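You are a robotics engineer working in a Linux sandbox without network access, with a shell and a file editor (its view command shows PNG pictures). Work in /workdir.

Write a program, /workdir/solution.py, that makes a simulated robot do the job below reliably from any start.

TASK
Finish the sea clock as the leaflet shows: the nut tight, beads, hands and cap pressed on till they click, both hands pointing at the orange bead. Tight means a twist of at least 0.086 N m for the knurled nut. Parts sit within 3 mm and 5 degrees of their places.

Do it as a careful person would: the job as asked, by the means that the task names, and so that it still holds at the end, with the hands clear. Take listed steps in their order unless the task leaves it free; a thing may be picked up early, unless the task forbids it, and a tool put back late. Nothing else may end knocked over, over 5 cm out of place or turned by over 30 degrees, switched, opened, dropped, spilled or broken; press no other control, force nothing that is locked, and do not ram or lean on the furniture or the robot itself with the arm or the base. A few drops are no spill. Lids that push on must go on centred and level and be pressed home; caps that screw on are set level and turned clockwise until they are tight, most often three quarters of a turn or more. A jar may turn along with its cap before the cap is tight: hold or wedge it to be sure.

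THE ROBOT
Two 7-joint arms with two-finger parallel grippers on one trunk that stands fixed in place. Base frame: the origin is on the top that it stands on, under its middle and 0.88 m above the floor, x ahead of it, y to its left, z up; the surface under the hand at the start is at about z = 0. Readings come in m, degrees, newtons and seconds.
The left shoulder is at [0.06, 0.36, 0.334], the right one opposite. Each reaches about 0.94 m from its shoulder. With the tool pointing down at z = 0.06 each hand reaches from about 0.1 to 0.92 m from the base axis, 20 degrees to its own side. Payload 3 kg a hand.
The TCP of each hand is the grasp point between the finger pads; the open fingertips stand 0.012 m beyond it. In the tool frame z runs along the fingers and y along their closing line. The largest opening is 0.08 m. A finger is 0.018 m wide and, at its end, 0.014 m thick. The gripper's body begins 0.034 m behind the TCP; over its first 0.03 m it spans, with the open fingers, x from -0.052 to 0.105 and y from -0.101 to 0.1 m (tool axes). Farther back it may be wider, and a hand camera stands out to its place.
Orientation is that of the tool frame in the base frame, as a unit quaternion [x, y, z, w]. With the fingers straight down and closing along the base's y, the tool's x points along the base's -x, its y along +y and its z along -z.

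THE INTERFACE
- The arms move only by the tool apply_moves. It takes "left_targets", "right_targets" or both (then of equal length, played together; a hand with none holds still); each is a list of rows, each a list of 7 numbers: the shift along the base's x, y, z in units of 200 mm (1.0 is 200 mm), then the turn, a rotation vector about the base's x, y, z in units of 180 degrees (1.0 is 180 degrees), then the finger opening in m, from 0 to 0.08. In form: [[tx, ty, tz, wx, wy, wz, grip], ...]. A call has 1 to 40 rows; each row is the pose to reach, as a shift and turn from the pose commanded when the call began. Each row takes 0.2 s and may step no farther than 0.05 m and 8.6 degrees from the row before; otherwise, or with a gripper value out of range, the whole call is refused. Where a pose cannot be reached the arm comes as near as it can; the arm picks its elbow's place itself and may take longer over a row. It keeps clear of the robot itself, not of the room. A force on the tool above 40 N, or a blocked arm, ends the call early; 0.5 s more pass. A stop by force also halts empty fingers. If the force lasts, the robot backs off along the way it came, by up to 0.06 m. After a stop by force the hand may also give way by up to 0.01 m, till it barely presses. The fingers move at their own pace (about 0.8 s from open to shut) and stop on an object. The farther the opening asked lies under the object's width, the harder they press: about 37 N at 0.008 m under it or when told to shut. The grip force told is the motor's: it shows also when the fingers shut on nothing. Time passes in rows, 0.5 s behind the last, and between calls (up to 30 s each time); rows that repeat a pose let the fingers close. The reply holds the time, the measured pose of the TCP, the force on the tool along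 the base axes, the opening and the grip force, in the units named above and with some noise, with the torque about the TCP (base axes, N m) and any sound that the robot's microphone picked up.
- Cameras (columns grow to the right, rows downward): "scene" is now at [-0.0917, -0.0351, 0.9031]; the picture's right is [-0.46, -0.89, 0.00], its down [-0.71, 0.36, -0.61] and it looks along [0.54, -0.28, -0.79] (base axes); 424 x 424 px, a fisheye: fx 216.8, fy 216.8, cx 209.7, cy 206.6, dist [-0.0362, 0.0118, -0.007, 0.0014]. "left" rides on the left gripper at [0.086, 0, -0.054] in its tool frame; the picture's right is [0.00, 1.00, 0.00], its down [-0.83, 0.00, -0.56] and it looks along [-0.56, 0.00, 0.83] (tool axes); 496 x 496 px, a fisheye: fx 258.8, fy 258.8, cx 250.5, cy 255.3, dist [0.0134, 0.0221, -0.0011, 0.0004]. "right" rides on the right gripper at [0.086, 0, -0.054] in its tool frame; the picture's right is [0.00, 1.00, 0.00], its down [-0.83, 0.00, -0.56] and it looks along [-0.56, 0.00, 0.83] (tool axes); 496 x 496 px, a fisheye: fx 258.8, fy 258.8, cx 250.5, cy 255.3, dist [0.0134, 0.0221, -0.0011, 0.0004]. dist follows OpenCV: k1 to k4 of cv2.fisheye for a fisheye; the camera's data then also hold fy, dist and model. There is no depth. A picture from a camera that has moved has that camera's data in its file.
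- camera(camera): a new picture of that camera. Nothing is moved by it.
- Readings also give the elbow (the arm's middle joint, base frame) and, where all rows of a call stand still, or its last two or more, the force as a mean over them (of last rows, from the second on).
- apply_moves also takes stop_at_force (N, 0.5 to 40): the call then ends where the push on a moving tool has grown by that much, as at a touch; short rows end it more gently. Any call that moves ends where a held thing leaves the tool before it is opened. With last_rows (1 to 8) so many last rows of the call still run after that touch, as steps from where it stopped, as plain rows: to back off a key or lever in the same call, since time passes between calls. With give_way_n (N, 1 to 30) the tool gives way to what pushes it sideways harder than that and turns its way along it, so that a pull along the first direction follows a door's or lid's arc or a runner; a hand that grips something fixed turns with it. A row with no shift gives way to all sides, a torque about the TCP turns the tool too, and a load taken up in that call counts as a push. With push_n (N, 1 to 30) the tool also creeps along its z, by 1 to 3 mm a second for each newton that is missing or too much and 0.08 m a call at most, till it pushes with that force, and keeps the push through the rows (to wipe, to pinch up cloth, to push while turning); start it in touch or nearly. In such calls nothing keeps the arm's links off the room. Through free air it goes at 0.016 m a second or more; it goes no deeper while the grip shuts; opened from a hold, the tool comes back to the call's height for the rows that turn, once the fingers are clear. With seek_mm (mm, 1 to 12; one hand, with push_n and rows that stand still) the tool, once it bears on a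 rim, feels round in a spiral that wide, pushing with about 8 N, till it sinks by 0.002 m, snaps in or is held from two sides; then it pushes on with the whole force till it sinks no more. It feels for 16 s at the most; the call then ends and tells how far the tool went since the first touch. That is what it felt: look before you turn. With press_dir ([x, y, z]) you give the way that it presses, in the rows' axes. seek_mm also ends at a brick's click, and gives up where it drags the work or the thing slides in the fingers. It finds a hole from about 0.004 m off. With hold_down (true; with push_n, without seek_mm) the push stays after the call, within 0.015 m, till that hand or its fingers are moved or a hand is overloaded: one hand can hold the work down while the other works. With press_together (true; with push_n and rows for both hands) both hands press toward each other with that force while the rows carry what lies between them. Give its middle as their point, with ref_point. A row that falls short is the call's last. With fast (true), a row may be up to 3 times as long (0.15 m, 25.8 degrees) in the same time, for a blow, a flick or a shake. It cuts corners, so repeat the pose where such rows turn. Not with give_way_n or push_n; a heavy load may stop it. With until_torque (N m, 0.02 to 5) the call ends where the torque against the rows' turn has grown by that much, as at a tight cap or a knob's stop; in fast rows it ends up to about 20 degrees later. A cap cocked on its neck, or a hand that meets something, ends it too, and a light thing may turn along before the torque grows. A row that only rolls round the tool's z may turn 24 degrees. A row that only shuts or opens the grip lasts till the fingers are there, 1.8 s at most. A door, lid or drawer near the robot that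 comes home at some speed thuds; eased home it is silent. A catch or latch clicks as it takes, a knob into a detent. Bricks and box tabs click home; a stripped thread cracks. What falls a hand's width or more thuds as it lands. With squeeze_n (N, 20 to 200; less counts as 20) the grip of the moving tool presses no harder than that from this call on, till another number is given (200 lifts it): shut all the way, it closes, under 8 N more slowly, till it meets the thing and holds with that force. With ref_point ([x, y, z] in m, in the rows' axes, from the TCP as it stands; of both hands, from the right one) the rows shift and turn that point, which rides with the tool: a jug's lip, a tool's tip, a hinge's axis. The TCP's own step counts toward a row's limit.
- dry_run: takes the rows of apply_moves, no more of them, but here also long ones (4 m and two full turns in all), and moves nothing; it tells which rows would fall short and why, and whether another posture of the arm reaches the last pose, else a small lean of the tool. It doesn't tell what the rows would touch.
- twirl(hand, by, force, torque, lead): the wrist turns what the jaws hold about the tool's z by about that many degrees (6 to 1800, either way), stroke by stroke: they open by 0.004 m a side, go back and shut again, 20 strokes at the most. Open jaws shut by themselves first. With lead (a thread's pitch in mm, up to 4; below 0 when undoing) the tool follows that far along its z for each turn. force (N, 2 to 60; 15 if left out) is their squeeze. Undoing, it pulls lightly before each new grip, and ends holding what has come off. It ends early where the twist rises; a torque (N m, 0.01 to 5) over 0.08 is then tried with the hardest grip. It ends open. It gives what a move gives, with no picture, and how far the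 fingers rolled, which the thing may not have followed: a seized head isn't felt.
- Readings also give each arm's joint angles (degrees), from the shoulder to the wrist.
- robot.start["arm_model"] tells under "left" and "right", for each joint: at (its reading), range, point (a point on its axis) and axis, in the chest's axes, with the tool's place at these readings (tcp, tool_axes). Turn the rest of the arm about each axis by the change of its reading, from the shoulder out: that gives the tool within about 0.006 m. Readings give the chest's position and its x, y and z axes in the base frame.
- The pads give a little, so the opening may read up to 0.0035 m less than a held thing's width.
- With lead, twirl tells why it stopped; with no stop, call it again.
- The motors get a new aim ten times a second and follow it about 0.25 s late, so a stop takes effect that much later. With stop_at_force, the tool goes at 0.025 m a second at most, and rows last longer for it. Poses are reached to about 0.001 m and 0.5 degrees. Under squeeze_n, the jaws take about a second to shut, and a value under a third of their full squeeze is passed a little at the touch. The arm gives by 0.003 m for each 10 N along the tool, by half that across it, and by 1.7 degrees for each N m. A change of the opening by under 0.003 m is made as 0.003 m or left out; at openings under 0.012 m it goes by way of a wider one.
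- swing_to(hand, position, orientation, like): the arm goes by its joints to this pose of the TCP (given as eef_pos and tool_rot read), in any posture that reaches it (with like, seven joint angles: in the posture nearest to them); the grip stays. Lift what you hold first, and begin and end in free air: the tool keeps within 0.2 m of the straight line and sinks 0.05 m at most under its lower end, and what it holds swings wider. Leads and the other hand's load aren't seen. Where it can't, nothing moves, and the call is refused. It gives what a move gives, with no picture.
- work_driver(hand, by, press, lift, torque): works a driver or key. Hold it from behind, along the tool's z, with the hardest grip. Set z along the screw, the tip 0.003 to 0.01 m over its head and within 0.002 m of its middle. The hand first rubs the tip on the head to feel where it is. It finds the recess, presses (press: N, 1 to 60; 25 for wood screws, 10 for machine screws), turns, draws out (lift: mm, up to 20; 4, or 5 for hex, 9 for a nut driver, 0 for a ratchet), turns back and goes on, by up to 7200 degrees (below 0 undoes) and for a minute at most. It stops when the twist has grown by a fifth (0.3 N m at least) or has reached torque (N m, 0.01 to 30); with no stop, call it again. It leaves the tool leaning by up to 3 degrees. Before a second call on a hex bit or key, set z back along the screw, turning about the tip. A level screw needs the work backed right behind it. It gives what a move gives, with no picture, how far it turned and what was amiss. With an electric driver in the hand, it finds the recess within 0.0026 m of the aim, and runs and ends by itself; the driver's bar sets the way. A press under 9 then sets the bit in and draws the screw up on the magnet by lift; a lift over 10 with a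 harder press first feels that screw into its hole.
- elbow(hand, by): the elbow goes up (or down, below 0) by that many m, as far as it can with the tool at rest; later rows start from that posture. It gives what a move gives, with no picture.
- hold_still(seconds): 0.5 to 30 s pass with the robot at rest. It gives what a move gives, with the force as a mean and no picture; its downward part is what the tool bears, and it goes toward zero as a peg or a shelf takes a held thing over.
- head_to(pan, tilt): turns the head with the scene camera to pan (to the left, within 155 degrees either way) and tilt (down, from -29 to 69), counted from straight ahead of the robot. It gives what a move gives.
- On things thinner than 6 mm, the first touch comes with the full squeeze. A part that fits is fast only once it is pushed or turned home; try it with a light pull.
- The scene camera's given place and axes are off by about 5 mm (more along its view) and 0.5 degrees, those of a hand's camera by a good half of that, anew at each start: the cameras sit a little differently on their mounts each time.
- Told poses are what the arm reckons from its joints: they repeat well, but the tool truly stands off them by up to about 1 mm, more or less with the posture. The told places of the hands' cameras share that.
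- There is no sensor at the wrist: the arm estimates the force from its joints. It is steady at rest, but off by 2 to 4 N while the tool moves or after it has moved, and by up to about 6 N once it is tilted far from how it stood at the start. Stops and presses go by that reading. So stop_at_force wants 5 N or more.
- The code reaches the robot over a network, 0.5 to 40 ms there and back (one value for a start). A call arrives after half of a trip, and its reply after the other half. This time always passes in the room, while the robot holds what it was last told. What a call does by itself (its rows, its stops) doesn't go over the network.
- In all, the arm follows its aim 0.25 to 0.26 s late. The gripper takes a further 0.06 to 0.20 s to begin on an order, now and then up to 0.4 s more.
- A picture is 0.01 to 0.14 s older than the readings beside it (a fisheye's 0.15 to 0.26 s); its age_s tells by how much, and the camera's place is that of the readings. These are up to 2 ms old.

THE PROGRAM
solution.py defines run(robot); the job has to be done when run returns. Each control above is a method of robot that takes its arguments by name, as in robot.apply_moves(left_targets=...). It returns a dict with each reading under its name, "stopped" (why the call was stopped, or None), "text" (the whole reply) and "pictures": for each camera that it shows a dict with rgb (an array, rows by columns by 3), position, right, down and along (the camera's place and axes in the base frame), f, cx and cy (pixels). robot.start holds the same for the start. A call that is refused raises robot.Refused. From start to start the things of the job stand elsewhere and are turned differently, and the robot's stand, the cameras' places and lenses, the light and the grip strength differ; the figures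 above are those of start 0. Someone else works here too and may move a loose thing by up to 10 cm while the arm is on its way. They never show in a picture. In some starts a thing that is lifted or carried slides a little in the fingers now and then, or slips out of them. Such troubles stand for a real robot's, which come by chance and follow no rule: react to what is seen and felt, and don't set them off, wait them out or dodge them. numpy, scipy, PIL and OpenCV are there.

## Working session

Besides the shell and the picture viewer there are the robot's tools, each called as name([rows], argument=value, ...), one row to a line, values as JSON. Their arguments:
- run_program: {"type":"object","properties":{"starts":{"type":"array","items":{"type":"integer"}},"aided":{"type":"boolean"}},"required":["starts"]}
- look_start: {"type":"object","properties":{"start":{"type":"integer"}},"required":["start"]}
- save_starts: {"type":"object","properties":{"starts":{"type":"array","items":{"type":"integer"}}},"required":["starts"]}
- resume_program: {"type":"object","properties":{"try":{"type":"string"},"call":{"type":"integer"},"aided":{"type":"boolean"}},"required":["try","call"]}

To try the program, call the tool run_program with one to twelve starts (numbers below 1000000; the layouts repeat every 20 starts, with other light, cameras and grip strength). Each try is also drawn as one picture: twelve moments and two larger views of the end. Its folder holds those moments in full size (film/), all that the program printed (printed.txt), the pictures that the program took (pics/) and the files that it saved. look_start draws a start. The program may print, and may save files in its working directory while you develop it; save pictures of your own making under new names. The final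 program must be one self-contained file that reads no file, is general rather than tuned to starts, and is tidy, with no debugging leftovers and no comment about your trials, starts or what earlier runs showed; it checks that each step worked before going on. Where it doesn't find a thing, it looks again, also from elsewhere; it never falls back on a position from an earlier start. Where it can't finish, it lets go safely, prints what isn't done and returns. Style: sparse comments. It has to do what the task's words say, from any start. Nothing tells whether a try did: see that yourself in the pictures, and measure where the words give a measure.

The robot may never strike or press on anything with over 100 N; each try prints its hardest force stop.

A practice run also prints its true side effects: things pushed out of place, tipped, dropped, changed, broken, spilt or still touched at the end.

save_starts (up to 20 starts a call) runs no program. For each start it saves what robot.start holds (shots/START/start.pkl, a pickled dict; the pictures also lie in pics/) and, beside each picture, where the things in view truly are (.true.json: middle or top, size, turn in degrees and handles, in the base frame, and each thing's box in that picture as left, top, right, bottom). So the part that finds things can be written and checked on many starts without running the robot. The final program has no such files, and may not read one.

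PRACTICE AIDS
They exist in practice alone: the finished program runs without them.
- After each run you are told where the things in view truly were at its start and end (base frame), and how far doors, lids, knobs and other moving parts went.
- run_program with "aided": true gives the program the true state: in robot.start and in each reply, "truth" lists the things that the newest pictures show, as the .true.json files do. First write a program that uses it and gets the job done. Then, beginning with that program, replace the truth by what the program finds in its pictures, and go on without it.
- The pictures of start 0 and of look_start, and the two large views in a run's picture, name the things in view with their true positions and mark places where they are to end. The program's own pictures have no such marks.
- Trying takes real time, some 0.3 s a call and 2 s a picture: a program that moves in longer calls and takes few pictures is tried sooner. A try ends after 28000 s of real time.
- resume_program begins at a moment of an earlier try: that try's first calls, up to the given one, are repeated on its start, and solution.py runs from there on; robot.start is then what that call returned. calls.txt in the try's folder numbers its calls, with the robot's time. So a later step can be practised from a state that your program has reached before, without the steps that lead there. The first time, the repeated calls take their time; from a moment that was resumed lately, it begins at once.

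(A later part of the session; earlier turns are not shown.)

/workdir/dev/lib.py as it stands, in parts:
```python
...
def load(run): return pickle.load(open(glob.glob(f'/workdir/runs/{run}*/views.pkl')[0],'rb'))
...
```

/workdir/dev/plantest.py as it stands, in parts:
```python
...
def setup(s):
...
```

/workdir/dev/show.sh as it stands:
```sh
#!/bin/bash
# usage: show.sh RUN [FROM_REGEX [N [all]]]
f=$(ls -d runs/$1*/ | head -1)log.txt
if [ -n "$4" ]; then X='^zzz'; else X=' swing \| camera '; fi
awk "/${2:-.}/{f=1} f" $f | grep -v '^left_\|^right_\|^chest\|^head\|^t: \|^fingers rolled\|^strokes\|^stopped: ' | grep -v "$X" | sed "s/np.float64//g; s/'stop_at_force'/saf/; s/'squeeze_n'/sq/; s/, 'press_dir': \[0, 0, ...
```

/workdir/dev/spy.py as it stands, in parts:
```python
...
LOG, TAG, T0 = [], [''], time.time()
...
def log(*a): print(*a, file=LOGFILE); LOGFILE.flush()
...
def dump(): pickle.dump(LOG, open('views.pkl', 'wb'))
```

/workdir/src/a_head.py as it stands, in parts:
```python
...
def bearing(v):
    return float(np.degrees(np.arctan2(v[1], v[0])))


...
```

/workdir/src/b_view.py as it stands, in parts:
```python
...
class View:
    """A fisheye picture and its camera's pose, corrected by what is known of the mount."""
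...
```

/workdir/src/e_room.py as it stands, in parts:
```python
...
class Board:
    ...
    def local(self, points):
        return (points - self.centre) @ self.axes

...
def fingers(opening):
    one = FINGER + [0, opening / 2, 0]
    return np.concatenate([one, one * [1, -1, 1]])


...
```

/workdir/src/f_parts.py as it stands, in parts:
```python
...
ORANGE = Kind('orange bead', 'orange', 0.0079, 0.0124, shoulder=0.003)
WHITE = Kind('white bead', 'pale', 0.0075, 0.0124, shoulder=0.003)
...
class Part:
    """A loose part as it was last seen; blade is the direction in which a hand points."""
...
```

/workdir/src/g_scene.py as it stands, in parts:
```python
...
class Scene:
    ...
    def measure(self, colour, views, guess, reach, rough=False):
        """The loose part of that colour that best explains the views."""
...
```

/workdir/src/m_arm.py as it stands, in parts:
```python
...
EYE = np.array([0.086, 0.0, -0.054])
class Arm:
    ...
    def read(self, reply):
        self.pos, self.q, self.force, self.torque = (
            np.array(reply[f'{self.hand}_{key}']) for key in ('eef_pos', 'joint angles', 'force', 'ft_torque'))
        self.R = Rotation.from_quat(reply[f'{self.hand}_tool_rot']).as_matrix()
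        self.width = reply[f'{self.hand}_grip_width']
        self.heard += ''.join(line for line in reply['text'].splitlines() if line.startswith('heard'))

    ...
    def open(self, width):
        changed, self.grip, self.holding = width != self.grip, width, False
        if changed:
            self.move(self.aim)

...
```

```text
start 8: the program crashed; ended at 946 s after 512 calls; force stops 0; side effects: none; picture: runs/034_start8/film.png
truly, at the start (base frame, m): clock face middle [0.282, -0.018, 0.041], turned 76.0 degrees; washer middle [0.353, 0.125, 0.019], turned -90.0 degrees; knurled nut middle [0.297, 0.125, 0.014], turned -90.0 degrees; short hand middle [0.2, -0.156, 0.014], turned -102.0 degrees; long hand middle [0.269, -0.185, 0.014], turned 5.0 degrees; spindle cap middle [0.211, -0.279, 0.015], turned -61.0 degrees; orange hour bead middle [0.353, 0.245, 0.015], turned -90.0 degrees; white hour bead middle [0.345, 0.21, 0.015], turned 155.0 degrees; white hour bead middle [0.25, 0.315, 0.007], turned -7.0 degrees; white hour bead middle [0.211, 0.192, 0.015], turned 47.0 degrees; resin stirrer head middle [0.396, 0.45, 0.299], slid to 0.0 (shut 0.0, open 0.11); sea clock leaflet middle [0.497, -0.07, 0.133], turned -90.0 degrees; resin stirrer paddle middle [0.348, 0.45, 0.184], turned to 0.0 degrees (shut 0.0, open 360.0); paint shaker rubber cup middle [0.453, 0.23, 0.082], slid to -0.0 (shut 0.0, open 0.004); paint shaker plug middle [0.673, 0.15, 0.24], turned -90.0 degrees; resin stirrer plug middle [0.673, 0.35, 0.24], turned -90.0 degrees
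truly, at the end (base frame, m): clock face middle [0.279, -0.016, 0.041], turned 78.0 degrees; knurled nut middle [0.279, -0.016, 0.042], turned -110.0 degrees; short hand middle [0.26, -0.012, 0.052], turned 79.0 degrees; long hand middle [0.249, -0.01, 0.062], turned 78.0 degrees; spindle cap middle [0.279, -0.016, 0.073], turned 104.0 degrees; orange hour bead middle [0.215, -0.002, 0.041], turned -24.0 degrees; white hour bead middle [0.293, 0.049, 0.041], turned -68.0 degrees; white hour bead middle [0.265, -0.08, 0.041], turned 9.0 degrees; white hour bead middle [0.344, -0.03, 0.041], turned -1.0 degrees; ink bottle middle [0.565, -0.397, 0.578], turned -108.0 degrees; ink bottle middle [0.568, -0.35, 0.578], turned -110.0 degrees; ink bottle middle [0.569, -0.304, 0.578], turned -58.0 degrees; ink bottle middle [0.567, -0.445, 0.578], turned -112.0 degrees; ink bottle middle [0.567, -0.252, 0.578], turned -100.0 degrees; resin stirrer head middle [0.396, 0.45, 0.299], slid to 0.0 (shut 0.0, open 0.11); resin stirrer paddle middle [0.348, 0.45, 0.184], turned to 0.0 degrees (shut 0.0, open 360.0)
truly, parts that move: resin stirrer head slides from 0 (shut) to 110 (open) mm: 0 at the start, 0 to 0 on the way, 0 at the end; resin stirrer paddle turns from 0 (shut) to 360 (open) degrees: 0 at the start, 0 to 0 on the way, 0 at the end; paint shaker rubber cup slides from 0 (shut) to 4 (open) mm: -0 at the start, -0 to -0 on the way, -0 at the end; resin stirrer power switch turns from 0 (shut) to 40 (open) degrees: -0 at the start, -0 to -0 on the way, -0 at the end; resin bench first stack first drawer slides from 0 (shut) to 380 (open) mm: 0 at the start, 0 to 0 on the way, 0 at the end; ultraviolet lamp tray slides from 0 (shut) to 130 (open) mm: 0 at the start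, 0 to 0 on the way, 0 at the end; ultraviolet lamp start button slides from 0 (shut) to 3 (open) mm: -0 at the start, -0 to -0 on the way, -0 at the end
white bead at 9 o'clock: no arm can take it where it lies
white bead at 9 o'clock: no arm can take it where it lies
white bead at 9 o'clock: it slipped out of the fingers
The clock is finished.
Traceback (most recent call last):
  File "solution.py", line 1535, in run
    finish(JOBS[0]); log('END', time.process_time(), time.time() - T0)
    ^^^^^^
NameError: name 'finish' is not defined

start 10: the program crashed; ended at 97 s after 62 calls; force stops 0; side effects: none; picture: runs/034_start10/film.png
truly, at the start (base frame, m): clock face middle [0.257, 0.307, 0.041], turned 93.0 degrees; washer middle [0.353, 0.425, 0.019], turned -90.0 degrees; knurled nut middle [0.297, 0.425, 0.014], turned -90.0 degrees; short hand middle [0.202, 0.153, 0.014], turned -67.0 degrees; long hand middle [0.291, 0.103, 0.014], turned 151.0 degrees; spindle cap middle [0.222, 0.051, 0.015], turned 11.0 degrees; orange hour bead middle [0.368, 0.559, 0.015], turned 77.0 degrees; white hour bead middle [0.34, 0.508, 0.015], turned 34.0 degrees; white hour bead middle [0.171, 0.57, 0.007], turned 126.0 degrees; white hour bead middle [0.279, 0.512, 0.015], turned 64.0 degrees; resin stirrer head middle [0.397, 0.75, 0.299], slid to 0.0 (shut 0.0, open 0.11); sea clock leaflet middle [0.517, 0.227, 0.133], turned -88.0 degrees; resin stirrer paddle middle [0.348, 0.75, 0.184], turned to 0.0 degrees (shut 0.0, open 360.0); ultraviolet lamp middle [0.418, -0.12, 0.048], turned -90.0 degrees; paint shaker rubber cup middle [0.453, 0.53, 0.082], slid to -0.0 (shut 0.0, open 0.004); resin stirrer plug middle [0.673, 0.65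, 0.24], turned -90.0 degrees
truly, at the end (base frame, m): clock face middle [0.257, 0.307, 0.041], turned 93.0 degrees; washer middle [0.353, 0.425, 0.019], turned -90.0 degrees; knurled nut middle [0.297, 0.425, 0.014], turned -90.0 degrees; short hand middle [0.202, 0.153, 0.014], turned -67.0 degrees; long hand middle [0.291, 0.103, 0.014], turned 151.0 degrees; spindle cap middle [0.222, 0.051, 0.015], turned 11.0 degrees; orange hour bead middle [0.368, 0.559, 0.015], turned 77.0 degrees; white hour bead middle [0.34, 0.508, 0.015], turned 34.0 degrees; white hour bead middle [0.171, 0.57, 0.007], turned 126.0 degrees; white hour bead middle [0.279, 0.512, 0.015], turned 64.0 degrees; clock making board middle [0.285, 0.29, 0.011], turned -90.0 degrees; paint shaker rubber cup middle [0.453, 0.53, 0.082], slid to -0.0 (shut 0.0, open 0.004); sea clock leaflet middle [0.517, 0.227, 0.133], turned -88.0 degrees; paint shaker middle [0.453, 0.53, 0.035], turned -90.0 degrees; paint shaker cord middle [0.627, 0.467, 0.062]; ink bottle middle [0.566, -0.193, 0.578], turned -91.0 degrees
truly, parts that move: resin stirrer head slides from 0 (shut) to 110 (open) mm: 0 at the start, 0 to 0 on the way, 0 at the end; resin stirrer paddle turns from 0 (shut) to 360 (open) degrees: 0 at the start, 0 to 0 on the way, 0 at the end; paint shaker rubber cup slides from 0 (shut) to 4 (open) mm: -0 at the start, -0 to -0 on the way, -0 at the end; ultraviolet lamp start button slides from 0 (shut) to 3 (open) mm: -0 at the start, -0 to -0 on the way, -0 at the end; ultraviolet lamp tray slides from 0 (shut) to 130 (open) mm: 0 at the start, 0 to 0 on the way, 0 at the end; resin stirrer power switch turns from 0 (shut) to 40 (open) degrees: -0 at the start, -0 to -0 on the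 way, -0 at the end
Stopped: the left arm cannot make way
Not done: washer, nut, orange bead at 12 o'clock, white bead at 3 o'clock, white bead at 6 o'clock, white bead at 9 o'clock, short hand, long hand, cap
Traceback (most recent call last):
  File "solution.py", line 1535, in run
    finish(JOBS[0]); log('END', time.process_time(), time.time() - T0)
    ^^^^^^
NameError: name 'finish' is not defined

start 11: the program crashed; ended at 1009 s after 595 calls; force stops 1, the hardest at 40 N; side effects: none; picture: runs/034_start11/film.png
truly, at the start (base frame, m): clock face middle [0.249, 0.002, 0.041], turned -83.0 degrees; washer middle [0.353, 0.125, 0.019], turned -90.0 degrees; knurled nut middle [0.297, 0.125, 0.014], turned -90.0 degrees; short hand middle [0.19, -0.143, 0.018], turned -108.0 degrees; long hand middle [0.319, -0.191, 0.014], turned 38.0 degrees; spindle cap middle [0.21, -0.226, 0.015], turned -72.0 degrees; orange hour bead middle [0.361, 0.293, 0.007], turned 164.0 degrees; white hour bead middle [0.347, 0.165, 0.015], turned 33.0 degrees; white hour bead middle [0.225, 0.222, 0.015], turned -169.0 degrees; white hour bead middle [0.259, 0.206, 0.015], turned 37.0 degrees; resin stirrer head middle [0.396, 0.45, 0.299], slid to 0.0 (shut 0.0, open 0.11); resin stirrer plug middle [0.673, 0.35, 0.24], turned -90.0 degrees; resin stirrer paddle middle [0.348, 0.45, 0.184], turned to 0.0 degrees (shut 0.0, open 360.0); paint shaker rubber cup middle [0.453, 0.23, 0.082], slid to -0.0 (shut 0.0, open 0.004); paint shaker plug middle [0.673, 0.15, 0.24], turned -90.0 degrees; sea clock leaflet middle [0.505, -0.081, 0.133], turned -90.0 degrees
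truly, at the end (base frame, m): clock face middle [0.246, 0.001, 0.041], turned -84.0 degrees; knurled nut middle [0.246, 0.001, 0.042], turned -132.0 degrees; short hand middle [0.265, 0.003, 0.052], turned -84.0 degrees; long hand middle [0.277, 0.005, 0.062], turned -84.0 degrees; spindle cap middle [0.246, 0.001, 0.073], turned 113.0 degrees; orange hour bead middle [0.312, 0.008, 0.041], turned 112.0 degrees; white hour bead middle [0.239, 0.067, 0.041], turned 155.0 degrees; white hour bead middle [0.18, -0.005, 0.041], turned 62.0 degrees; white hour bead middle [0.252, -0.064, 0.041], turned -80.0 degrees; ink bottle middle [0.565, -0.397, 0.578], turned -108.0 degrees; ink bottle middle [0.568, -0.35, 0.578], turned -110.0 degrees; ink bottle middle [0.569, -0.304, 0.578], turned -58.0 degrees; ink bottle middle [0.567, -0.445, 0.578], turned -112.0 degrees; ink bottle middle [0.567, -0.252, 0.578], turned -100.0 degrees; resin stirrer head middle [0.396, 0.45, 0.299], slid to 0.0 (shut 0.0, open 0.11); resin stirrer paddle middle [0.348, 0.45, 0.184], turned to 0.0 degrees (shut 0.0, open 360.0)
truly, parts that move: resin stirrer head slides from 0 (shut) to 110 (open) mm: 0 at the start, 0 to 0 on the way, 0 at the end; resin stirrer paddle turns from 0 (shut) to 360 (open) degrees: 0 at the start, 0 to 0 on the way, 0 at the end; paint shaker rubber cup slides from 0 (shut) to 4 (open) mm: -0 at the start, -0 to -0 on the way, -0 at the end; resin bench first stack first drawer slides from 0 (shut) to 380 (open) mm: 0 at the start, 0 to 0 on the way, 0 at the end; resin stirrer power switch turns from 0 (shut) to 40 (open) degrees: -0 at the start, -0 to -0 on the way, -0 at the end; ultraviolet lamp tray slides from 0 (shut) to 130 (open) mm: 0 at the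 start, 0 to 0 on the way, 0 at the end; ultraviolet lamp start button slides from 0 (shut) to 3 (open) mm: -0 at the start, -0 to -0 on the way, -0 at the end
nut: the fingers shut on nothing
white bead at 3 o'clock: it is no longer there
The clock is finished.
Traceback (most recent call last):
  File "solution.py", line 1535, in run
    finish(JOBS[0]); log('END', time.process_time(), time.time() - T0)
    ^^^^^^
NameError: name 'finish' is not defined

start 12: the program crashed; ended at 772 s after 444 calls; force stops 0; side effects: none; picture: runs/034_start12/film.png
truly, at the start (base frame, m): clock face middle [0.289, 0.04, 0.041], turned -90.0 degrees; washer middle [0.353, 0.175, 0.019], turned -90.0 degrees; knurled nut middle [0.303, 0.211, 0.014], turned 101.0 degrees; short hand middle [0.297, -0.123, 0.014], turned -66.0 degrees; long hand middle [0.321, -0.198, 0.014], turned -102.0 degrees; spindle cap middle [0.261, -0.247, 0.015], turned -171.0 degrees; orange hour bead middle [0.317, 0.365, 0.007], turned -2.0 degrees; white hour bead middle [0.328, 0.268, 0.015], turned -178.0 degrees; white hour bead middle [0.236, 0.319, 0.015], turned 125.0 degrees; white hour bead middle [0.256, 0.263, 0.015], turned -126.0 degrees; resin stirrer head middle [0.396, 0.5, 0.299], slid to 0.0 (shut 0.0, open 0.11); resin stirrer plug middle [0.673, 0.4, 0.24], turned -90.0 degrees; sea clock leaflet middle [0.511, -0.031, 0.133], turned -91.0 degrees; paint shaker plug middle [0.673, 0.2, 0.24], turned -90.0 degrees; ink bottle middle [0.567, -0.202, 0.578], turned -100.0 degrees; resin stirrer middle [0.383, 0.5, 0.185], turned -90.0 degrees
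truly, at the end (base frame, m): clock face middle [0.278, 0.039, 0.041], turned -90.0 degrees; knurled nut middle [0.278, 0.039, 0.042], turned 72.0 degrees; short hand middle [0.297, 0.039, 0.052], turned -90.0 degrees; long hand middle [0.309, 0.039, 0.062], turned -90.0 degrees; spindle cap middle [0.278, 0.039, 0.073], turned 70.0 degrees; orange hour bead middle [0.344, 0.04, 0.041], turned -105.0 degrees; white hour bead middle [0.279, -0.027, 0.041], turned 95.0 degrees; white hour bead middle [0.278, 0.105, 0.041], turned -10.0 degrees; white hour bead middle [0.212, 0.039, 0.041], turned 148.0 degrees; ink bottle middle [0.565, -0.347, 0.578], turned -108.0 degrees; ink bottle middle [0.567, -0.395, 0.578], turned -112.0 degrees; ink bottle middle [0.568, -0.3, 0.578], turned -110.0 degrees; ink bottle middle [0.566, -0.443, 0.578], turned -91.0 degrees; ink bottle middle [0.569, -0.254, 0.578], turned -58.0 degrees; ink bottle middle [0.567, -0.202, 0.578], turned -100.0 degrees; resin stirrer head middle [0.396, 0.5, 0.299], slid to 0.0 (shut 0.0, open 0.11)
truly, parts that move: resin stirrer head slides from 0 (shut) to 110 (open) mm: 0 at the start, 0 to 0 on the way, 0 at the end; resin stirrer power switch turns from 0 (shut) to 40 (open) degrees: -0 at the start, -0 to -0 on the way, -0 at the end; paint shaker rubber cup slides from 0 (shut) to 4 (open) mm: -0 at the start, -0 to -0 on the way, -0 at the end; ultraviolet lamp tray slides from 0 (shut) to 130 (open) mm: 0 at the start, 0 to 0 on the way, 0 at the end; ultraviolet lamp start button slides from 0 (shut) to 3 (open) mm: -0 at the start, -0 to -0 on the way, -0 at the end; resin stirrer paddle turns from 0 (shut) to 360 (open) degrees: 0 at the start, 0 to 0 on the way, 0 at the end
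nut: it slipped out of the fingers
long hand: it slipped out of the fingers
The clock is finished.
Traceback (most recent call last):
  File "solution.py", line 1535, in run
    finish(JOBS[0]); log('END', time.process_time(), time.time() - T0)
    ^^^^^^
NameError: name 'finish' is not defined

start 15: the program crashed; ended at 793 s after 454 calls; force stops 0; side effects: none; picture: runs/034_start15/film.png
truly, at the start (base frame, m): clock face middle [0.289, -0.01, 0.041], turned -90.0 degrees; washer middle [0.353, 0.125, 0.019], turned -90.0 degrees; knurled nut middle [0.284, 0.126, 0.014], turned -93.0 degrees; short hand middle [0.188, -0.144, 0.014], turned 65.0 degrees; long hand middle [0.31, -0.222, 0.014], turned 98.0 degrees; spindle cap middle [0.236, -0.255, 0.015], turned -153.0 degrees; orange hour bead middle [0.353, 0.245, 0.015], turned -90.0 degrees; white hour bead middle [0.361, 0.173, 0.015], turned -170.0 degrees; white hour bead middle [0.222, 0.223, 0.015], turned -146.0 degrees; white hour bead middle [0.176, 0.159, 0.006], turned 107.0 degrees; resin stirrer head middle [0.396, 0.45, 0.299], slid to 0.0 (shut 0.0, open 0.11); resin stirrer paddle middle [0.348, 0.45, 0.184], turned to 0.0 degrees (shut 0.0, open 360.0); paint shaker rubber cup middle [0.453, 0.23, 0.082], slid to -0.0 (shut 0.0, open 0.004); paint shaker middle [0.453, 0.23, 0.035], turned -90.0 degrees; resin stirrer power switch middle [0.399, 0.398, 0.035], turned to -0.0 degrees (shut 0.0, open 40.0); sea clock leaflet middle [0.524, -0.077, 0.133], turned -92.0 degrees
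truly, at the end (base frame, m): clock face middle [0.287, -0.012, 0.041], turned -90.0 degrees; knurled nut middle [0.287, -0.012, 0.042], turned -52.0 degrees; short hand middle [0.306, -0.012, 0.052], turned -89.0 degrees; long hand middle [0.318, -0.013, 0.062], turned -91.0 degrees; spindle cap middle [0.287, -0.012, 0.073], turned 30.0 degrees; orange hour bead middle [0.353, -0.013, 0.041], turned 138.0 degrees; white hour bead middle [0.221, -0.012, 0.041], turned -9.0 degrees; white hour bead middle [0.287, -0.078, 0.041], turned 153.0 degrees; white hour bead middle [0.288, 0.054, 0.041], turned 169.0 degrees; ink bottle middle [0.565, -0.397, 0.578], turned -108.0 degrees; ink bottle middle [0.568, -0.35, 0.578], turned -110.0 degrees; ink bottle middle [0.569, -0.304, 0.578], turned -58.0 degrees; ink bottle middle [0.567, -0.445, 0.578], turned -112.0 degrees; ink bottle middle [0.567, -0.252, 0.578], turned -100.0 degrees; resin stirrer head middle [0.396, 0.45, 0.299], slid to 0.0 (shut 0.0, open 0.11); resin stirrer paddle middle [0.348, 0.45, 0.184], turned to 0.0 degrees (shut 0.0, open 360.0)
truly, parts that move: resin stirrer head slides from 0 (shut) to 110 (open) mm: 0 at the start, 0 to 0 on the way, 0 at the end; resin stirrer paddle turns from 0 (shut) to 360 (open) degrees: 0 at the start, 0 to 0 on the way, 0 at the end; paint shaker rubber cup slides from 0 (shut) to 4 (open) mm: -0 at the start, -0 to -0 on the way, -0 at the end; resin stirrer power switch turns from 0 (shut) to 40 (open) degrees: -0 at the start, -0 to -0 on the way, -0 at the end; resin bench first stack first drawer slides from 0 (shut) to 380 (open) mm: 0 at the start, 0 to 0 on the way, 0 at the end; ultraviolet lamp tray slides from 0 (shut) to 130 (open) mm: 0 at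 the start, 0 to 0 on the way, 0 at the end; ultraviolet lamp start button slides from 0 (shut) to 3 (open) mm: -0 at the start, -0 to -0 on the way, -0 at the end
white bead at 9 o'clock: no arm can take it where it lies
white bead at 9 o'clock: no arm can take it where it lies
white bead at 9 o'clock: no arm can take it where it lies
The clock is finished.
Traceback (most recent call last):
  File "solution.py", line 1535, in run
    finish(JOBS[0]); log('END', time.process_time(), time.time() - T0)
    ^^^^^^
NameError: name 'finish' is not defined

start 19: the program crashed; ended at 610 s after 336 calls; force stops 0; side effects: none; picture: runs/034_start19/film.png
truly, at the start (base frame, m): clock face middle [0.181, 0.001, 0.041], turned -12.0 degrees; washer middle [0.324, 0.137, 0.019], turned -90.0 degrees; knurled nut middle [0.242, 0.132, 0.014], turned -177.0 degrees; short hand middle [0.254, -0.121, 0.014], turned -90.0 degrees; long hand middle [0.298, -0.182, 0.014], turned -90.0 degrees; spindle cap middle [0.232, -0.2, 0.015], turned -96.0 degrees; orange hour bead middle [0.325, 0.257, 0.015], turned -90.0 degrees; white hour bead middle [0.327, 0.219, 0.015], turned -36.0 degrees; white hour bead middle [0.203, 0.285, 0.015], turned 8.0 degrees; white hour bead middle [0.19, 0.232, 0.015], turned 147.0 degrees; resin stirrer head middle [0.396, 0.45, 0.299], slid to 0.0 (shut 0.0, open 0.11); resin stirrer paddle middle [0.348, 0.45, 0.184], turned to 0.0 degrees (shut 0.0, open 360.0); sea clock leaflet middle [0.533, -0.056, 0.133], turned -89.0 degrees; resin stirrer plug middle [0.673, 0.35, 0.24], turned -90.0 degrees; paint shaker plug middle [0.673, 0.15, 0.24], turned -90.0 degrees; resin stirrer middle [0.383, 0.45, 0.185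], turned -90.0 degrees
truly, at the end (base frame, m): clock face middle [0.181, 0.002, 0.041], turned -12.0 degrees; knurled nut middle [0.181, 0.002, 0.042], turned 171.0 degrees; short hand middle [0.185, 0.021, 0.052], turned -12.0 degrees; long hand middle [0.187, 0.032, 0.062], turned -12.0 degrees; spindle cap middle [0.181, 0.002, 0.073], turned -65.0 degrees; orange hour bead middle [0.195, 0.067, 0.041], turned -115.0 degrees; white hour bead middle [0.116, 0.016, 0.041], turned 158.0 degrees; white hour bead middle [0.167, -0.062, 0.041], turned 98.0 degrees; white hour bead middle [0.245, -0.012, 0.041], turned 66.0 degrees; ink bottle middle [0.565, -0.397, 0.578], turned -108.0 degrees; ink bottle middle [0.568, -0.35, 0.578], turned -110.0 degrees; ink bottle middle [0.569, -0.303, 0.578], turned -58.0 degrees; ink bottle middle [0.567, -0.445, 0.578], turned -112.0 degrees; ink bottle middle [0.567, -0.252, 0.578], turned -100.0 degrees; resin stirrer head middle [0.396, 0.45, 0.299], slid to 0.0 (shut 0.0, open 0.11); resin stirrer paddle middle [0.348, 0.45, 0.184], turned to 0.0 degrees (shut 0.0, open 360.0)
truly, parts that move: resin stirrer head slides from 0 (shut) to 110 (open) mm: 0 at the start, 0 to 0 on the way, 0 at the end; resin stirrer paddle turns from 0 (shut) to 360 (open) degrees: 0 at the start, 0 to 0 on the way, 0 at the end; resin stirrer power switch turns from 0 (shut) to 40 (open) degrees: -0 at the start, -0 to -0 on the way, -0 at the end; paint shaker rubber cup slides from 0 (shut) to 4 (open) mm: -0 at the start, -0 to -0 on the way, -0 at the end; resin bench first stack first drawer slides from 0 (shut) to 380 (open) mm: 0 at the start, 0 to 0 on the way, 0 at the end; ultraviolet lamp tray slides from 0 (shut) to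 130 (open) mm: 0 at the start, 0 to 0 on the way, 0 at the end; ultraviolet lamp start button slides from 0 (shut) to 3 (open) mm: -0 at the start, -0 to -0 on the way, -0 at the end
The clock is finished.
Traceback (most recent call last):
  File "solution.py", line 1535, in run
    finish(JOBS[0]); log('END', time.process_time(), time.time() - T0)
    ^^^^^^
NameError: name 'finish' is not defined
```

```bash
cd /workdir && cat >> dev/spy.py <<'E'
def finish(job):
    W = job.watch; META = {a.hand: a.mount for a in W.arms}
    if W.scene: META.update(board=(W.scene.board.centre, W.scene.board.yaw), clock_right=(W.scene.clock.centre, W.scene.clock.noon))
    LOG.append(dict(tag='meta', **META)); dump()
E
tail -5 dev/spy.py | head -1 | cut -c1-80; grep -c "Part.__str__" dev/spy.py; ls runs/034_start0 runs/034_start0/pics | head -20; cat runs/034_start0/pics/$(ls runs/034_start0/pics | grep json | head -2 | tail -1) | head -c 700; echo; for s in 0 1 2; do echo == $s; grep -h "INSPECT\|SETBACK" runs/034_start$s/log.txt | tail -6 | cut -c1-170; done
```

```text
def dump(): pickle.dump(LOG, open('views.pkl', 'wb'))
0
runs/034_start0:
calls.txt
film
film.png
log.txt
pics
printed.txt
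solution.py

runs/034_start0/pics:
000_left.json
000_left.png
000_right.json
000_right.png
000_scene.json
000_scene.png
008_right.json
008_right.png
012_right.json
012_right.png
{"position": [0.3883, -0.1006, 0.3929], "right": [-0.0013, 1.0, 0.0007], "down": [0.8273, 0.0007, 0.5617], "along": [0.5617, 0.0013, -0.8273], "f": 258.8, "cx": 250.5, "cy": 255.3, "fy": 258.8, "dist": [0.0134, 0.0221, -0.0011, 0.0004], "model": "fisheye", "age_s": 0.229}
== 0
INSPECT orange bead [350. 289.  10.] 0.48 -> <<run_path>.Part object at 0x7f0619bd8350>
SETBACK orange bead at 12 o'clock no arm can take it where it lies
INSPECT orange bead [350. 289.  10.] 0.48 -> <<run_path>.Part object at 0x7f0619bd8550>
SETBACK orange bead at 12 o'clock no arm can take it where it lies
INSPECT orange bead [350. 289.  10.] 0.48 -> <<run_path>.Part object at 0x7f0619bd8750>
SETBACK orange bead at 12 o'clock no arm can take it where it lies
== 1
INSPECT white bead [370. 192.  15.] 0.48 -> <<run_path>.Part object at 0x7f6875a07e50>
SETBACK white bead at 9 o'clock no arm can take it where it lies
INSPECT white bead [370. 192.  15.] 0.48 -> <<run_path>.Part object at 0x7f6875984350>
SETBACK white bead at 9 o'clock no arm can take it where it lies
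INSPECT white bead [370. 192.  15.] 0.48 -> <<run_path>.Part object at 0x7f68759841d0>
SETBACK white bead at 9 o'clock no arm can take it where it lies
== 2
INSPECT white bead [179.  71.   8.] 0.22 -> <<run_path>.Part object at 0x7f1b835ec2d0>
INSPECT white bead [429. 296.   8.] 0.20 -> <<run_path>.Part object at 0x7f1b835ec550>
SETBACK cap no arm can take it where it lies
INSPECT white bead [396. 266.   8.] 0.20 -> <<run_path>.Part object at 0x7f1b835ec650>
SETBACK cap no arm can take it where it lies
INSPECT white bead [ 157. -349.    8.] 0.16 -> <<run_path>.Part object at 0x7f1b835ec650>
```

```bash
cd /workdir && cat >> dev/spy.py <<'E'
Part.__str__ = lambda p: '%s %.2f %s T%d%s%s' % (p.kind.name, p.score, np.round(p.centre * 1000, 1).tolist(), np.degrees(np.arccos(np.clip(p.axis[2], -1, 1))), '' if p.upright else ' az %d' % bearing(p.axis), '' if p.blade is None else ' pt %.1f' % bearing(p.blade))
E
cat >> dev/lib.py <<'E'
Part.__str__ = lambda p: '%s %.2f %s T%d%s%s' % (p.kind.name, p.score, np.round(p.centre * 1000, 1).tolist(), np.degrees(np.arccos(np.clip(p.axis[2], -1, 1))), '' if p.upright else ' az %d' % bearing(p.axis), '' if p.blade is None else ' pt %.1f' % bearing(p.blade))
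def pics(run):
    """Views from the pics folder and the log; each has .n (call number), .k (index), .hand."""
    import json, re
    d=glob.glob(f'/workdir/runs/{run}')[0]; L=open(d+'/log.txt').read().split('\n'); mounts={}; w={'l':.08,'r':.08}; cams=[]; last='r'
    for l in L:
        m=re.match(r'\s+#(\d+) camera (\w) (\d+)',l)
        if m: cams.append((int(m[1]),m[2],w[m[2]])); last=m[2]
        m=re.match(r'\s+#\d+ \w+ (\w) .* w ([\d.]+)',l)
        if m: w[m[1]]=float(m[2])/1000
        if l.startswith('CALIB'):
            x=[float(t) for t in re.findall(r'-?\d+\.?\d*',l)]; mounts[last]=np.r_[np.array(x[4:7])/1000,np.radians(x[7:10]),x[10]/1000]
    F=sorted(f for f in glob.glob(d+'/pics/*.png') if not os.path.basename(f).startswith('000_'))
    class Lazy(list):
        def __getitem__(s,k):
            if isinstance(k,slice): return [s[i] for i in range(*k.indices(len(s)))]
            n,h,width=cams[k]; f=F[k]; p=json.load(open(f[:-3]+'json')); p['rgb']=cv2.imread(f)[...,::-1]
            C=np.column_stack([p['right'],p['down'],p['along']]); R=C@np.array([[0,1,0],[-.8273,0,-.5617],[-.5617,0,.8273]]); tcp=np.array(p['position'])-R@EYE
            v=View(p,mounts.get(h,np.zeros(7)),np.split(tcp+fingers(width)@R.T,2)); v.n,v.k,v.hand,v.tcp=n,k,h,tcp; return v
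    return Lazy(cams)
E
python - <<'E'
import sys; sys.path.insert(0,'/workdir/dev')
from lib import *
from plantest import *
for s,kind,name in ((0,ORANGE,'or'),(1,WHITE,'wh')):
    V=pics(f'034_start{s}'); print(len(V))
    W,sc=setup(s)
    vs=V[-4:] if s==0 else V[-1:]
    g=np.array([0.35,0.289,0.01]) if s==0 else np.array([.37,.192,.015])
    p=sc.measure(kind.colour,vs,g,0.007); print(p, sc.board.local(p.centre))
E
grep -n "SCAN" -A3 runs/034_start0/log.txt | head -5; dev/show.sh 034_start2 "= cap" 30 all | cut -c1-150;  dev/show.sh 034_start2 "157. -349" 30 all | cut -c1-150
```

```text
102
orange bead 0.85 [350.1, 288.6, 10.0] T45 az 80 [0.0661 0.2986 0.01  ]
68
white bead 0.98 [370.3, 192.4, 15.2] T0 [0.0863 0.2024 0.0152]
51:SCAN 
52-      <<run_path>.Part object at 0x7f061bc7dcd0> 
53-      <<run_path>.Part object at 0x7f061ca37ed0> 
54-      <<run_path>.Part object at 0x7f061bca09f0> 
--
========= cap
#285 l t562/988 [241.5,12.2,114.9] y-103.2 p-0.0 F [-0.2,-0.8,-2.4] Tz -0.07 w 80.0  
#286 swing l t564/991 [291.9,-121.5,121.8] y-29.1 p0.3 F [-0.8,0.5,-2.3] Tz 0.09 w 80.0  
#287 swing l t567/993 [324.2,-236.6,114.3] y44.9 p0.2 F [-1.3,0.4,-1.1] Tz 0.08 w 80.0  
#288 camera l 70 
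#289 swing l t569/996 [285.1,-210.6,150.2] y44.8 p0.1 F [0.7,-0.4,-1.8] Tz 0.12 w 80.0  
#290 swing l t572/999 [301.9,-221.1,139.7] y-60.0 p-0.1 F [-1.0,0.2,-1.6] Tz 0.02 w 80.0  
#291 swing l t575/1001 [317.0,-230.7,127.5] y-164.9 p-0.1 F [-1.1,0.7,-1.0] Tz 0.11 w 80.0  
#292 swing l t578/1004 [332.7,-240.3,114.9] y89.9 p0.0 F [-1.3,0.3,-1.6] Tz 0.04 w 80.0  
#293 camera l 71 
#294 swing l t582/1009 [340.2,-234.1,114.1] y-180.0 p-0.1 F [-1.0,-0.4,-1.8] Tz 0.06 w 80.0  
#295 swing l t584/1011 [347.3,-227.2,114.6] y-90.2 p0.0 F [-0.3,-0.7,-1.3] Tz 0.12 w 80.0  
#296 swing l t587/1013 [355.8,-220.8,115.1] y0.1 p-0.2 F [-1.8,-0.7,-1.2] Tz 0.08 w 80.0  
#297 camera l 72 
#298 swing l t588/1016 [284.4,-210.4,150.4] y-0.1 p-0.3 F [0.6,-1.5,-1.9] Tz 0.0 w 80.0  
#299 swing l t590/1017 [278.0,-315.8,114.6] y0.0 p-0.1 F [0.4,1.4,-1.3] Tz 0.08 w 80.0  
#300 camera l 73 
INSPECT cap [ 264. -298.   15.] 0.33 -> <<run_path>.Part object at 0x7f1b9b384bd0>
#301 swing l t592/1020 [284.8,-209.8,150.0] y-0.0 p-0.2 F [-0.8,0.1,-0.8] Tz 0.05 w 80.0  
#302 swing l t594/1022 [265.8,70.5,115.5] y-0.1 p0.1 F [-0.4,-1.0,-0.3] Tz 0.05 w 80.0  
#303 camera l 74 
#304 swing l t596/1026 [202.1,30.4,114.6] y-0.0 p0.1 F [0.4,-0.6,-0.7] Tz 0.05 w 80.0  
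#305 camera l 75 
#306 swing l t598/1028 [299.6,86.4,114.7] y45.2 p-0.1 F [-1.2,-0.5,-2.6] Tz 0.08 w 80.0  
#307 camera l 76 
#308 swing l t600/1033 [287.3,142.4,115.0] y0.1 p0.1 F [0.2,-1.5,-1.7] Tz -0.02 w 80.0  
#309 camera l 77 
INSPECT white bead [179.  71.   8.] 0.22 -> <<run_path>.Part object at 0x7f1b835ec2d0>
  odd 0.1976805329322815 0.0990506187081337
#310 swing l t604/1038 [326.9,194.4,115.0] y-74.8 p-0.2 F [-1.7,-1.8,-1.4] Tz 0.02 w 80.0  
INSPECT white bead [ 157. -349.    8.] 0.16 -> <<run_path>.Part object at 0x7f1b835ec650>
  odd 0.0 nan
#337 l t656/1107 [241.8,-380.0,115.0] y-45.0 p0.1 F [0.1,-0.1,-0.3] Tz 0.12 w 80.0  
#338 swing l t658/1109 [327.0,-252.3,269.7] y-39.4 p-3.7 F [-2.5,-0.7,-3.0] Tz 0.01 w 80.0  
#339 swing l t660/1110 [382.0,-43.8,403.5] y-18.8 p-5.6 F [0.0,-2.5,-1.5] Tz 0.15 w 80.0  
#340 swing l t662/1111 [330.9,154.6,459.6] y-0.1 p-0.1 F [-0.1,-2.0,-0.9] Tz -0.02 w 80.0  
#341 swing l t663/1112 [299.9,360.5,620.6] y-0.1 p-0.2 F [0.0,-0.1,-0.8] Tz 0.08 w 80.0  
```

```bash
cd /workdir && tail -4 runs/034_start2/log.txt | cut -c1-400; tail -12 runs/034_start10/log.txt | cut -c1-300; tail -3 runs/034_start2/calls.txt | cut -c1-300
```

```text
   #338 swing l t658/1109 [327.0, -252.3, 269.7] yaw -39.4 pitch -3.7 F [-2.5, -0.7, -3.0] Tz 0.01 w 80.0  
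   #339 swing l t660/1110 [382.0, -43.8, 403.5] yaw -18.8 pitch -5.6 F [0.0, -2.5, -1.5] Tz 0.15 w 80.0  
   #340 swing l t662/1111 [330.9, 154.6, 459.6] yaw -0.1 pitch -0.1 F [-0.1, -2.0, -0.9] Tz -0.02 w 80.0  
   #341 swing l t663/1112 [299.9, 360.5, 620.6] yaw -0.1 pitch -0.2 F [0.0, -0.1, -0.8] Tz 0.08 w 80.0  
      <<run_path>.Part object at 0x7f4d687f5e80> 
      <<run_path>.Part object at 0x7f4d680bbe30> 
      <<run_path>.Part object at 0x7f4d67f01b50> 
      <<run_path>.Part object at 0x7f4d67f01a50> 
      <<run_path>.Part object at 0x7f4d67f01bd0> 
      <<run_path>.Part object at 0x7f4d67f01cd0> 
      <<run_path>.Part object at 0x7f4d67f01350>
   #59 swing l t88/111 [361.8, 313.0, 113.5] yaw -142.5 pitch 4.6 F [0.9, 1.1, 0.1] Tz -0.03 w 80.0  
   #60 swing l t91/113 [352.1, 362.4, 115.1] yaw -89.9 pitch 20.0 F [-0.4, -0.3, 0.0] Tz -0.14 w 80.0  
   #61 camera l 20 
INSPECT washer [352. 425.  18.] 0.64 -> <<run_path>.Part object at 0x7f4d67f01fd0>
   #62 apply l t97/127 [352.0, 362.3, 115.1] yaw -90.1 pitch 19.9 F [-0.4, -0.4, 0.0] Tz -0.12 w 80.0  
338 659.8 s swing_to
339 661.5 s swing_to
340 663.2 s swing_to
```

```bash
cd /workdir && dev/show.sh 034_start4 "= cap" 400 all | grep -v " swing . t\| camera " | cut -c1-230 | sed 's/<<run_path>.Part object at 0x[0-9a-f]*>/P/' | grep -v '^ *P *$' | head -60
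```

```text
========= cap
#333 l t637/1065 [230.8,-1.7,115.1] y-133.9 p-0.0 F [0.8,0.4,0.2] Tz 0.06 w 80.0  
INSPECT white bead [430. 293.   8.] 0.23 -> P
  odd 0.9320440888404846 0.23088888823986053
SETBACK cap no arm can take it where it lies
#344 l t652/1086 [370.5,211.5,114.7] y-150.0 p0.1 F [0.9,-0.2,1.1] Tz 0.04 w 80.0  
INSPECT white bead [180.  75.   8.] 0.19 -> P
  odd 0.1794741302728653 0.11325564607977867
#356 r t670/1107 [300.2,-359.8,619.7] y0.1 p0.1 F [0.7,2.1,0.1] Tz -0.07 w 80.0  
INSPECT white bead [187. 292.   8.] 0.16 -> P
  odd 0.2949170172214508 0.09493845328688622
INSPECT white bead [ 179. -300.    8.] 0.12 -> P
  odd 1.1366626024246216 0.08842214941978455
PICK left P [ 178.3 -302.9   16.7] (-155.0,-25) END [ 285.4 -139.1   26.2] (90,-25)
#390 l t727/1156 [235.9,-222.2,114.8] y30.0 p0.1 F [-0.3,1.2,0.7] Tz -0.02 w 27.4  
#393 swing_to l REFUSED it found no way there; nothing moved [ 0.178 -0.303  0.115]
#395 l t740/1165 [177.7,-302.7,114.9] y-155.0 p-24.9 F [1.7,1.9,-0.9] Tz 0.07 w 27.4  
#396 dry left hand would fall short: row 2,3,4,5 (row 2: the arm would meet the robot's body; short by 0.013 m and 0.0 degrees; no clear posture reaches the last pose from here; it does with the tool turned
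SETBACK cap the arm does not get there
#397 l t742/1166 [178.3,-303.2,115.0] y-155.0 p-24.9 F [1.0,2.0,0.1] Tz 0.0 w 30.4  
#398 l t742/1167 [178.2,-303.2,115.0] y-155.0 p-24.9 F [1.3,2.1,0.0] Tz 0.0 w 30.4  
#399 l t744/1168 [178.3,-303.2,115.0] y-155.0 p-24.9 F [1.2,2.2,0.2] Tz 0.0 w 79.6  
INSPECT white bead [ 178. -303.    6.] 0.30 -> P
  odd 0.9680365324020386 0.07983704656362534
PICK left P [ 178.2 -302.7   16.7] (-135.0,-25) END [ 285.4 -139.1   26.2] (90,-25)
#411 l t766/1196 [234.8,-224.6,114.7] y30.1 p0.3 F [0.2,0.8,0.9] Tz 0.12 w 27.4  
#414 swing_to l REFUSED it found no way there; nothing moved [ 0.178 -0.303  0.115]
#416 l t779/1206 [178.9,-303.2,114.9] y-135.0 p-25.0 F [3.2,1.4,0.0] Tz 0.1 w 27.4  
#417 dry left hand would fall short: row 2,3,4,5 (row 2: the arm would meet the robot's body; short by 0.016 m and 0.0 degrees; no clear posture reaches the last pose from here; it does with the tool turned
SETBACK cap the arm does not get there
#418 l t780/1207 [178.5,-302.2,114.8] y-135.0 p-25.0 F [1.7,0.3,-0.1] Tz 0.02 w 30.4  
#419 l t781/1208 [178.5,-302.2,114.7] y-135.2 p-25.0 F [1.8,0.2,-0.2] Tz 0.0 w 30.4  
#420 l t783/1209 [178.4,-302.2,114.7] y-135.0 p-25.0 F [1.8,0.7,-0.1] Tz 0.04 w 79.8  
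#422 swing_to l REFUSED it found no way there; nothing moved [ 0.253 -0.346  0.115]
#424 l t794/1216 [252.0,-345.6,114.6] y-30.1 p0.0 F [2.1,0.8,0.9] Tz 0.11 w 79.8  
INSPECT white bead [ 178. -303.    6.] 0.30 -> P
  odd 0.8469293713569641 0.13516822457313538
PICK left P [ 178.2 -302.7   16.7] (-115.0,-25) END [ 285.4 -139.1   26.2] (90,-25)
#436 l t820/1245 [234.6,-224.1,114.9] y29.9 p0.3 F [1.0,0.3,0.8] Tz -0.08 w 26.6  
#439 swing_to l REFUSED it found no way there; nothing moved [ 0.178 -0.303  0.115]
#441 l t832/1256 [179.0,-302.6,115.6] y-115.3 p-24.6 F [1.9,2.5,-0.7] Tz 0.01 w 26.6  
#442 dry left hand would fall short: row 1,2,3,4,5 (row 1: the arm would meet the robot's body; short by 0.018 m and 0.0 degrees; no clear posture reaches the last pose from here; it does with the tool tur
SETBACK cap the arm does not get there
#443 l t833/1257 [179.0,-302.6,115.6] y-115.3 p-24.6 F [2.1,2.5,-0.4] Tz 0.01 w 29.6  
#444 l t834/1257 [179.0,-302.6,115.6] y-115.3 p-24.6 F [2.0,2.4,-0.7] Tz 0.01 w 29.6  
#445 l t835/1258 [185.9,-303.2,115.7] y-114.3 p-25.0 F [13.2,-3.0,-2.6] Tz 0.27 w 76.7  
#447 swing_to l REFUSED it found no way there; nothing moved [ 0.253 -0.346  0.115]
#449 l t845/1265 [252.3,-345.5,115.2] y-30.1 p-0.1 F [1.5,1.2,1.1] Tz 0.03 w 79.5  
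#460 swing_to l REFUSED it found no way there; nothing moved [ 0.243 -0.29   0.115]
#462 l t871/1290 [243.0,-289.3,114.6] y-15.1 p-0.0 F [1.0,0.3,1.9] Tz 0.06 w 79.5  
INSPECT white bead [ 178. -303.    6.] 0.30 -> P
  odd 0.9706409573554993 0.08465749770402908
PICK left P [ 178.1 -303.3   16.7] (-175.0,-25) END [ 285.4 -139.1   26.2] (90,-25)
#464 l t876/1298 [242.8,-289.4,114.6] y-15.1 p-0.0 F [1.0,0.3,2.2] Tz 0.04 w 27.4  
#467 swing_to l REFUSED it found no way there; nothing moved [ 0.178 -0.303  0.115]
#469 l t887/1306 [178.1,-303.2,114.9] y-175.0 p-25.0 F [0.8,1.8,0.0] Tz -0.01 w 27.4  
#470 dry left hand would fall short: row 2,3,4,5 (row 2: the arm would meet the robot's body; short by 0.016 m and 0.0 degrees; no clear posture reaches the last pose from here; it does with the tool turned
SETBACK cap the arm does not get there
#471 l t888/1307 [178.1,-303.2,114.8] y-175.0 p-25.0 F [1.1,2.0,0.0] Tz -0.01 w 30.4  
#472 l t889/1307 [178.1,-303.2,114.8] y-175.0 p-25.0 F [1.0,1.8,0.0] Tz 0.0 w 30.4  
```

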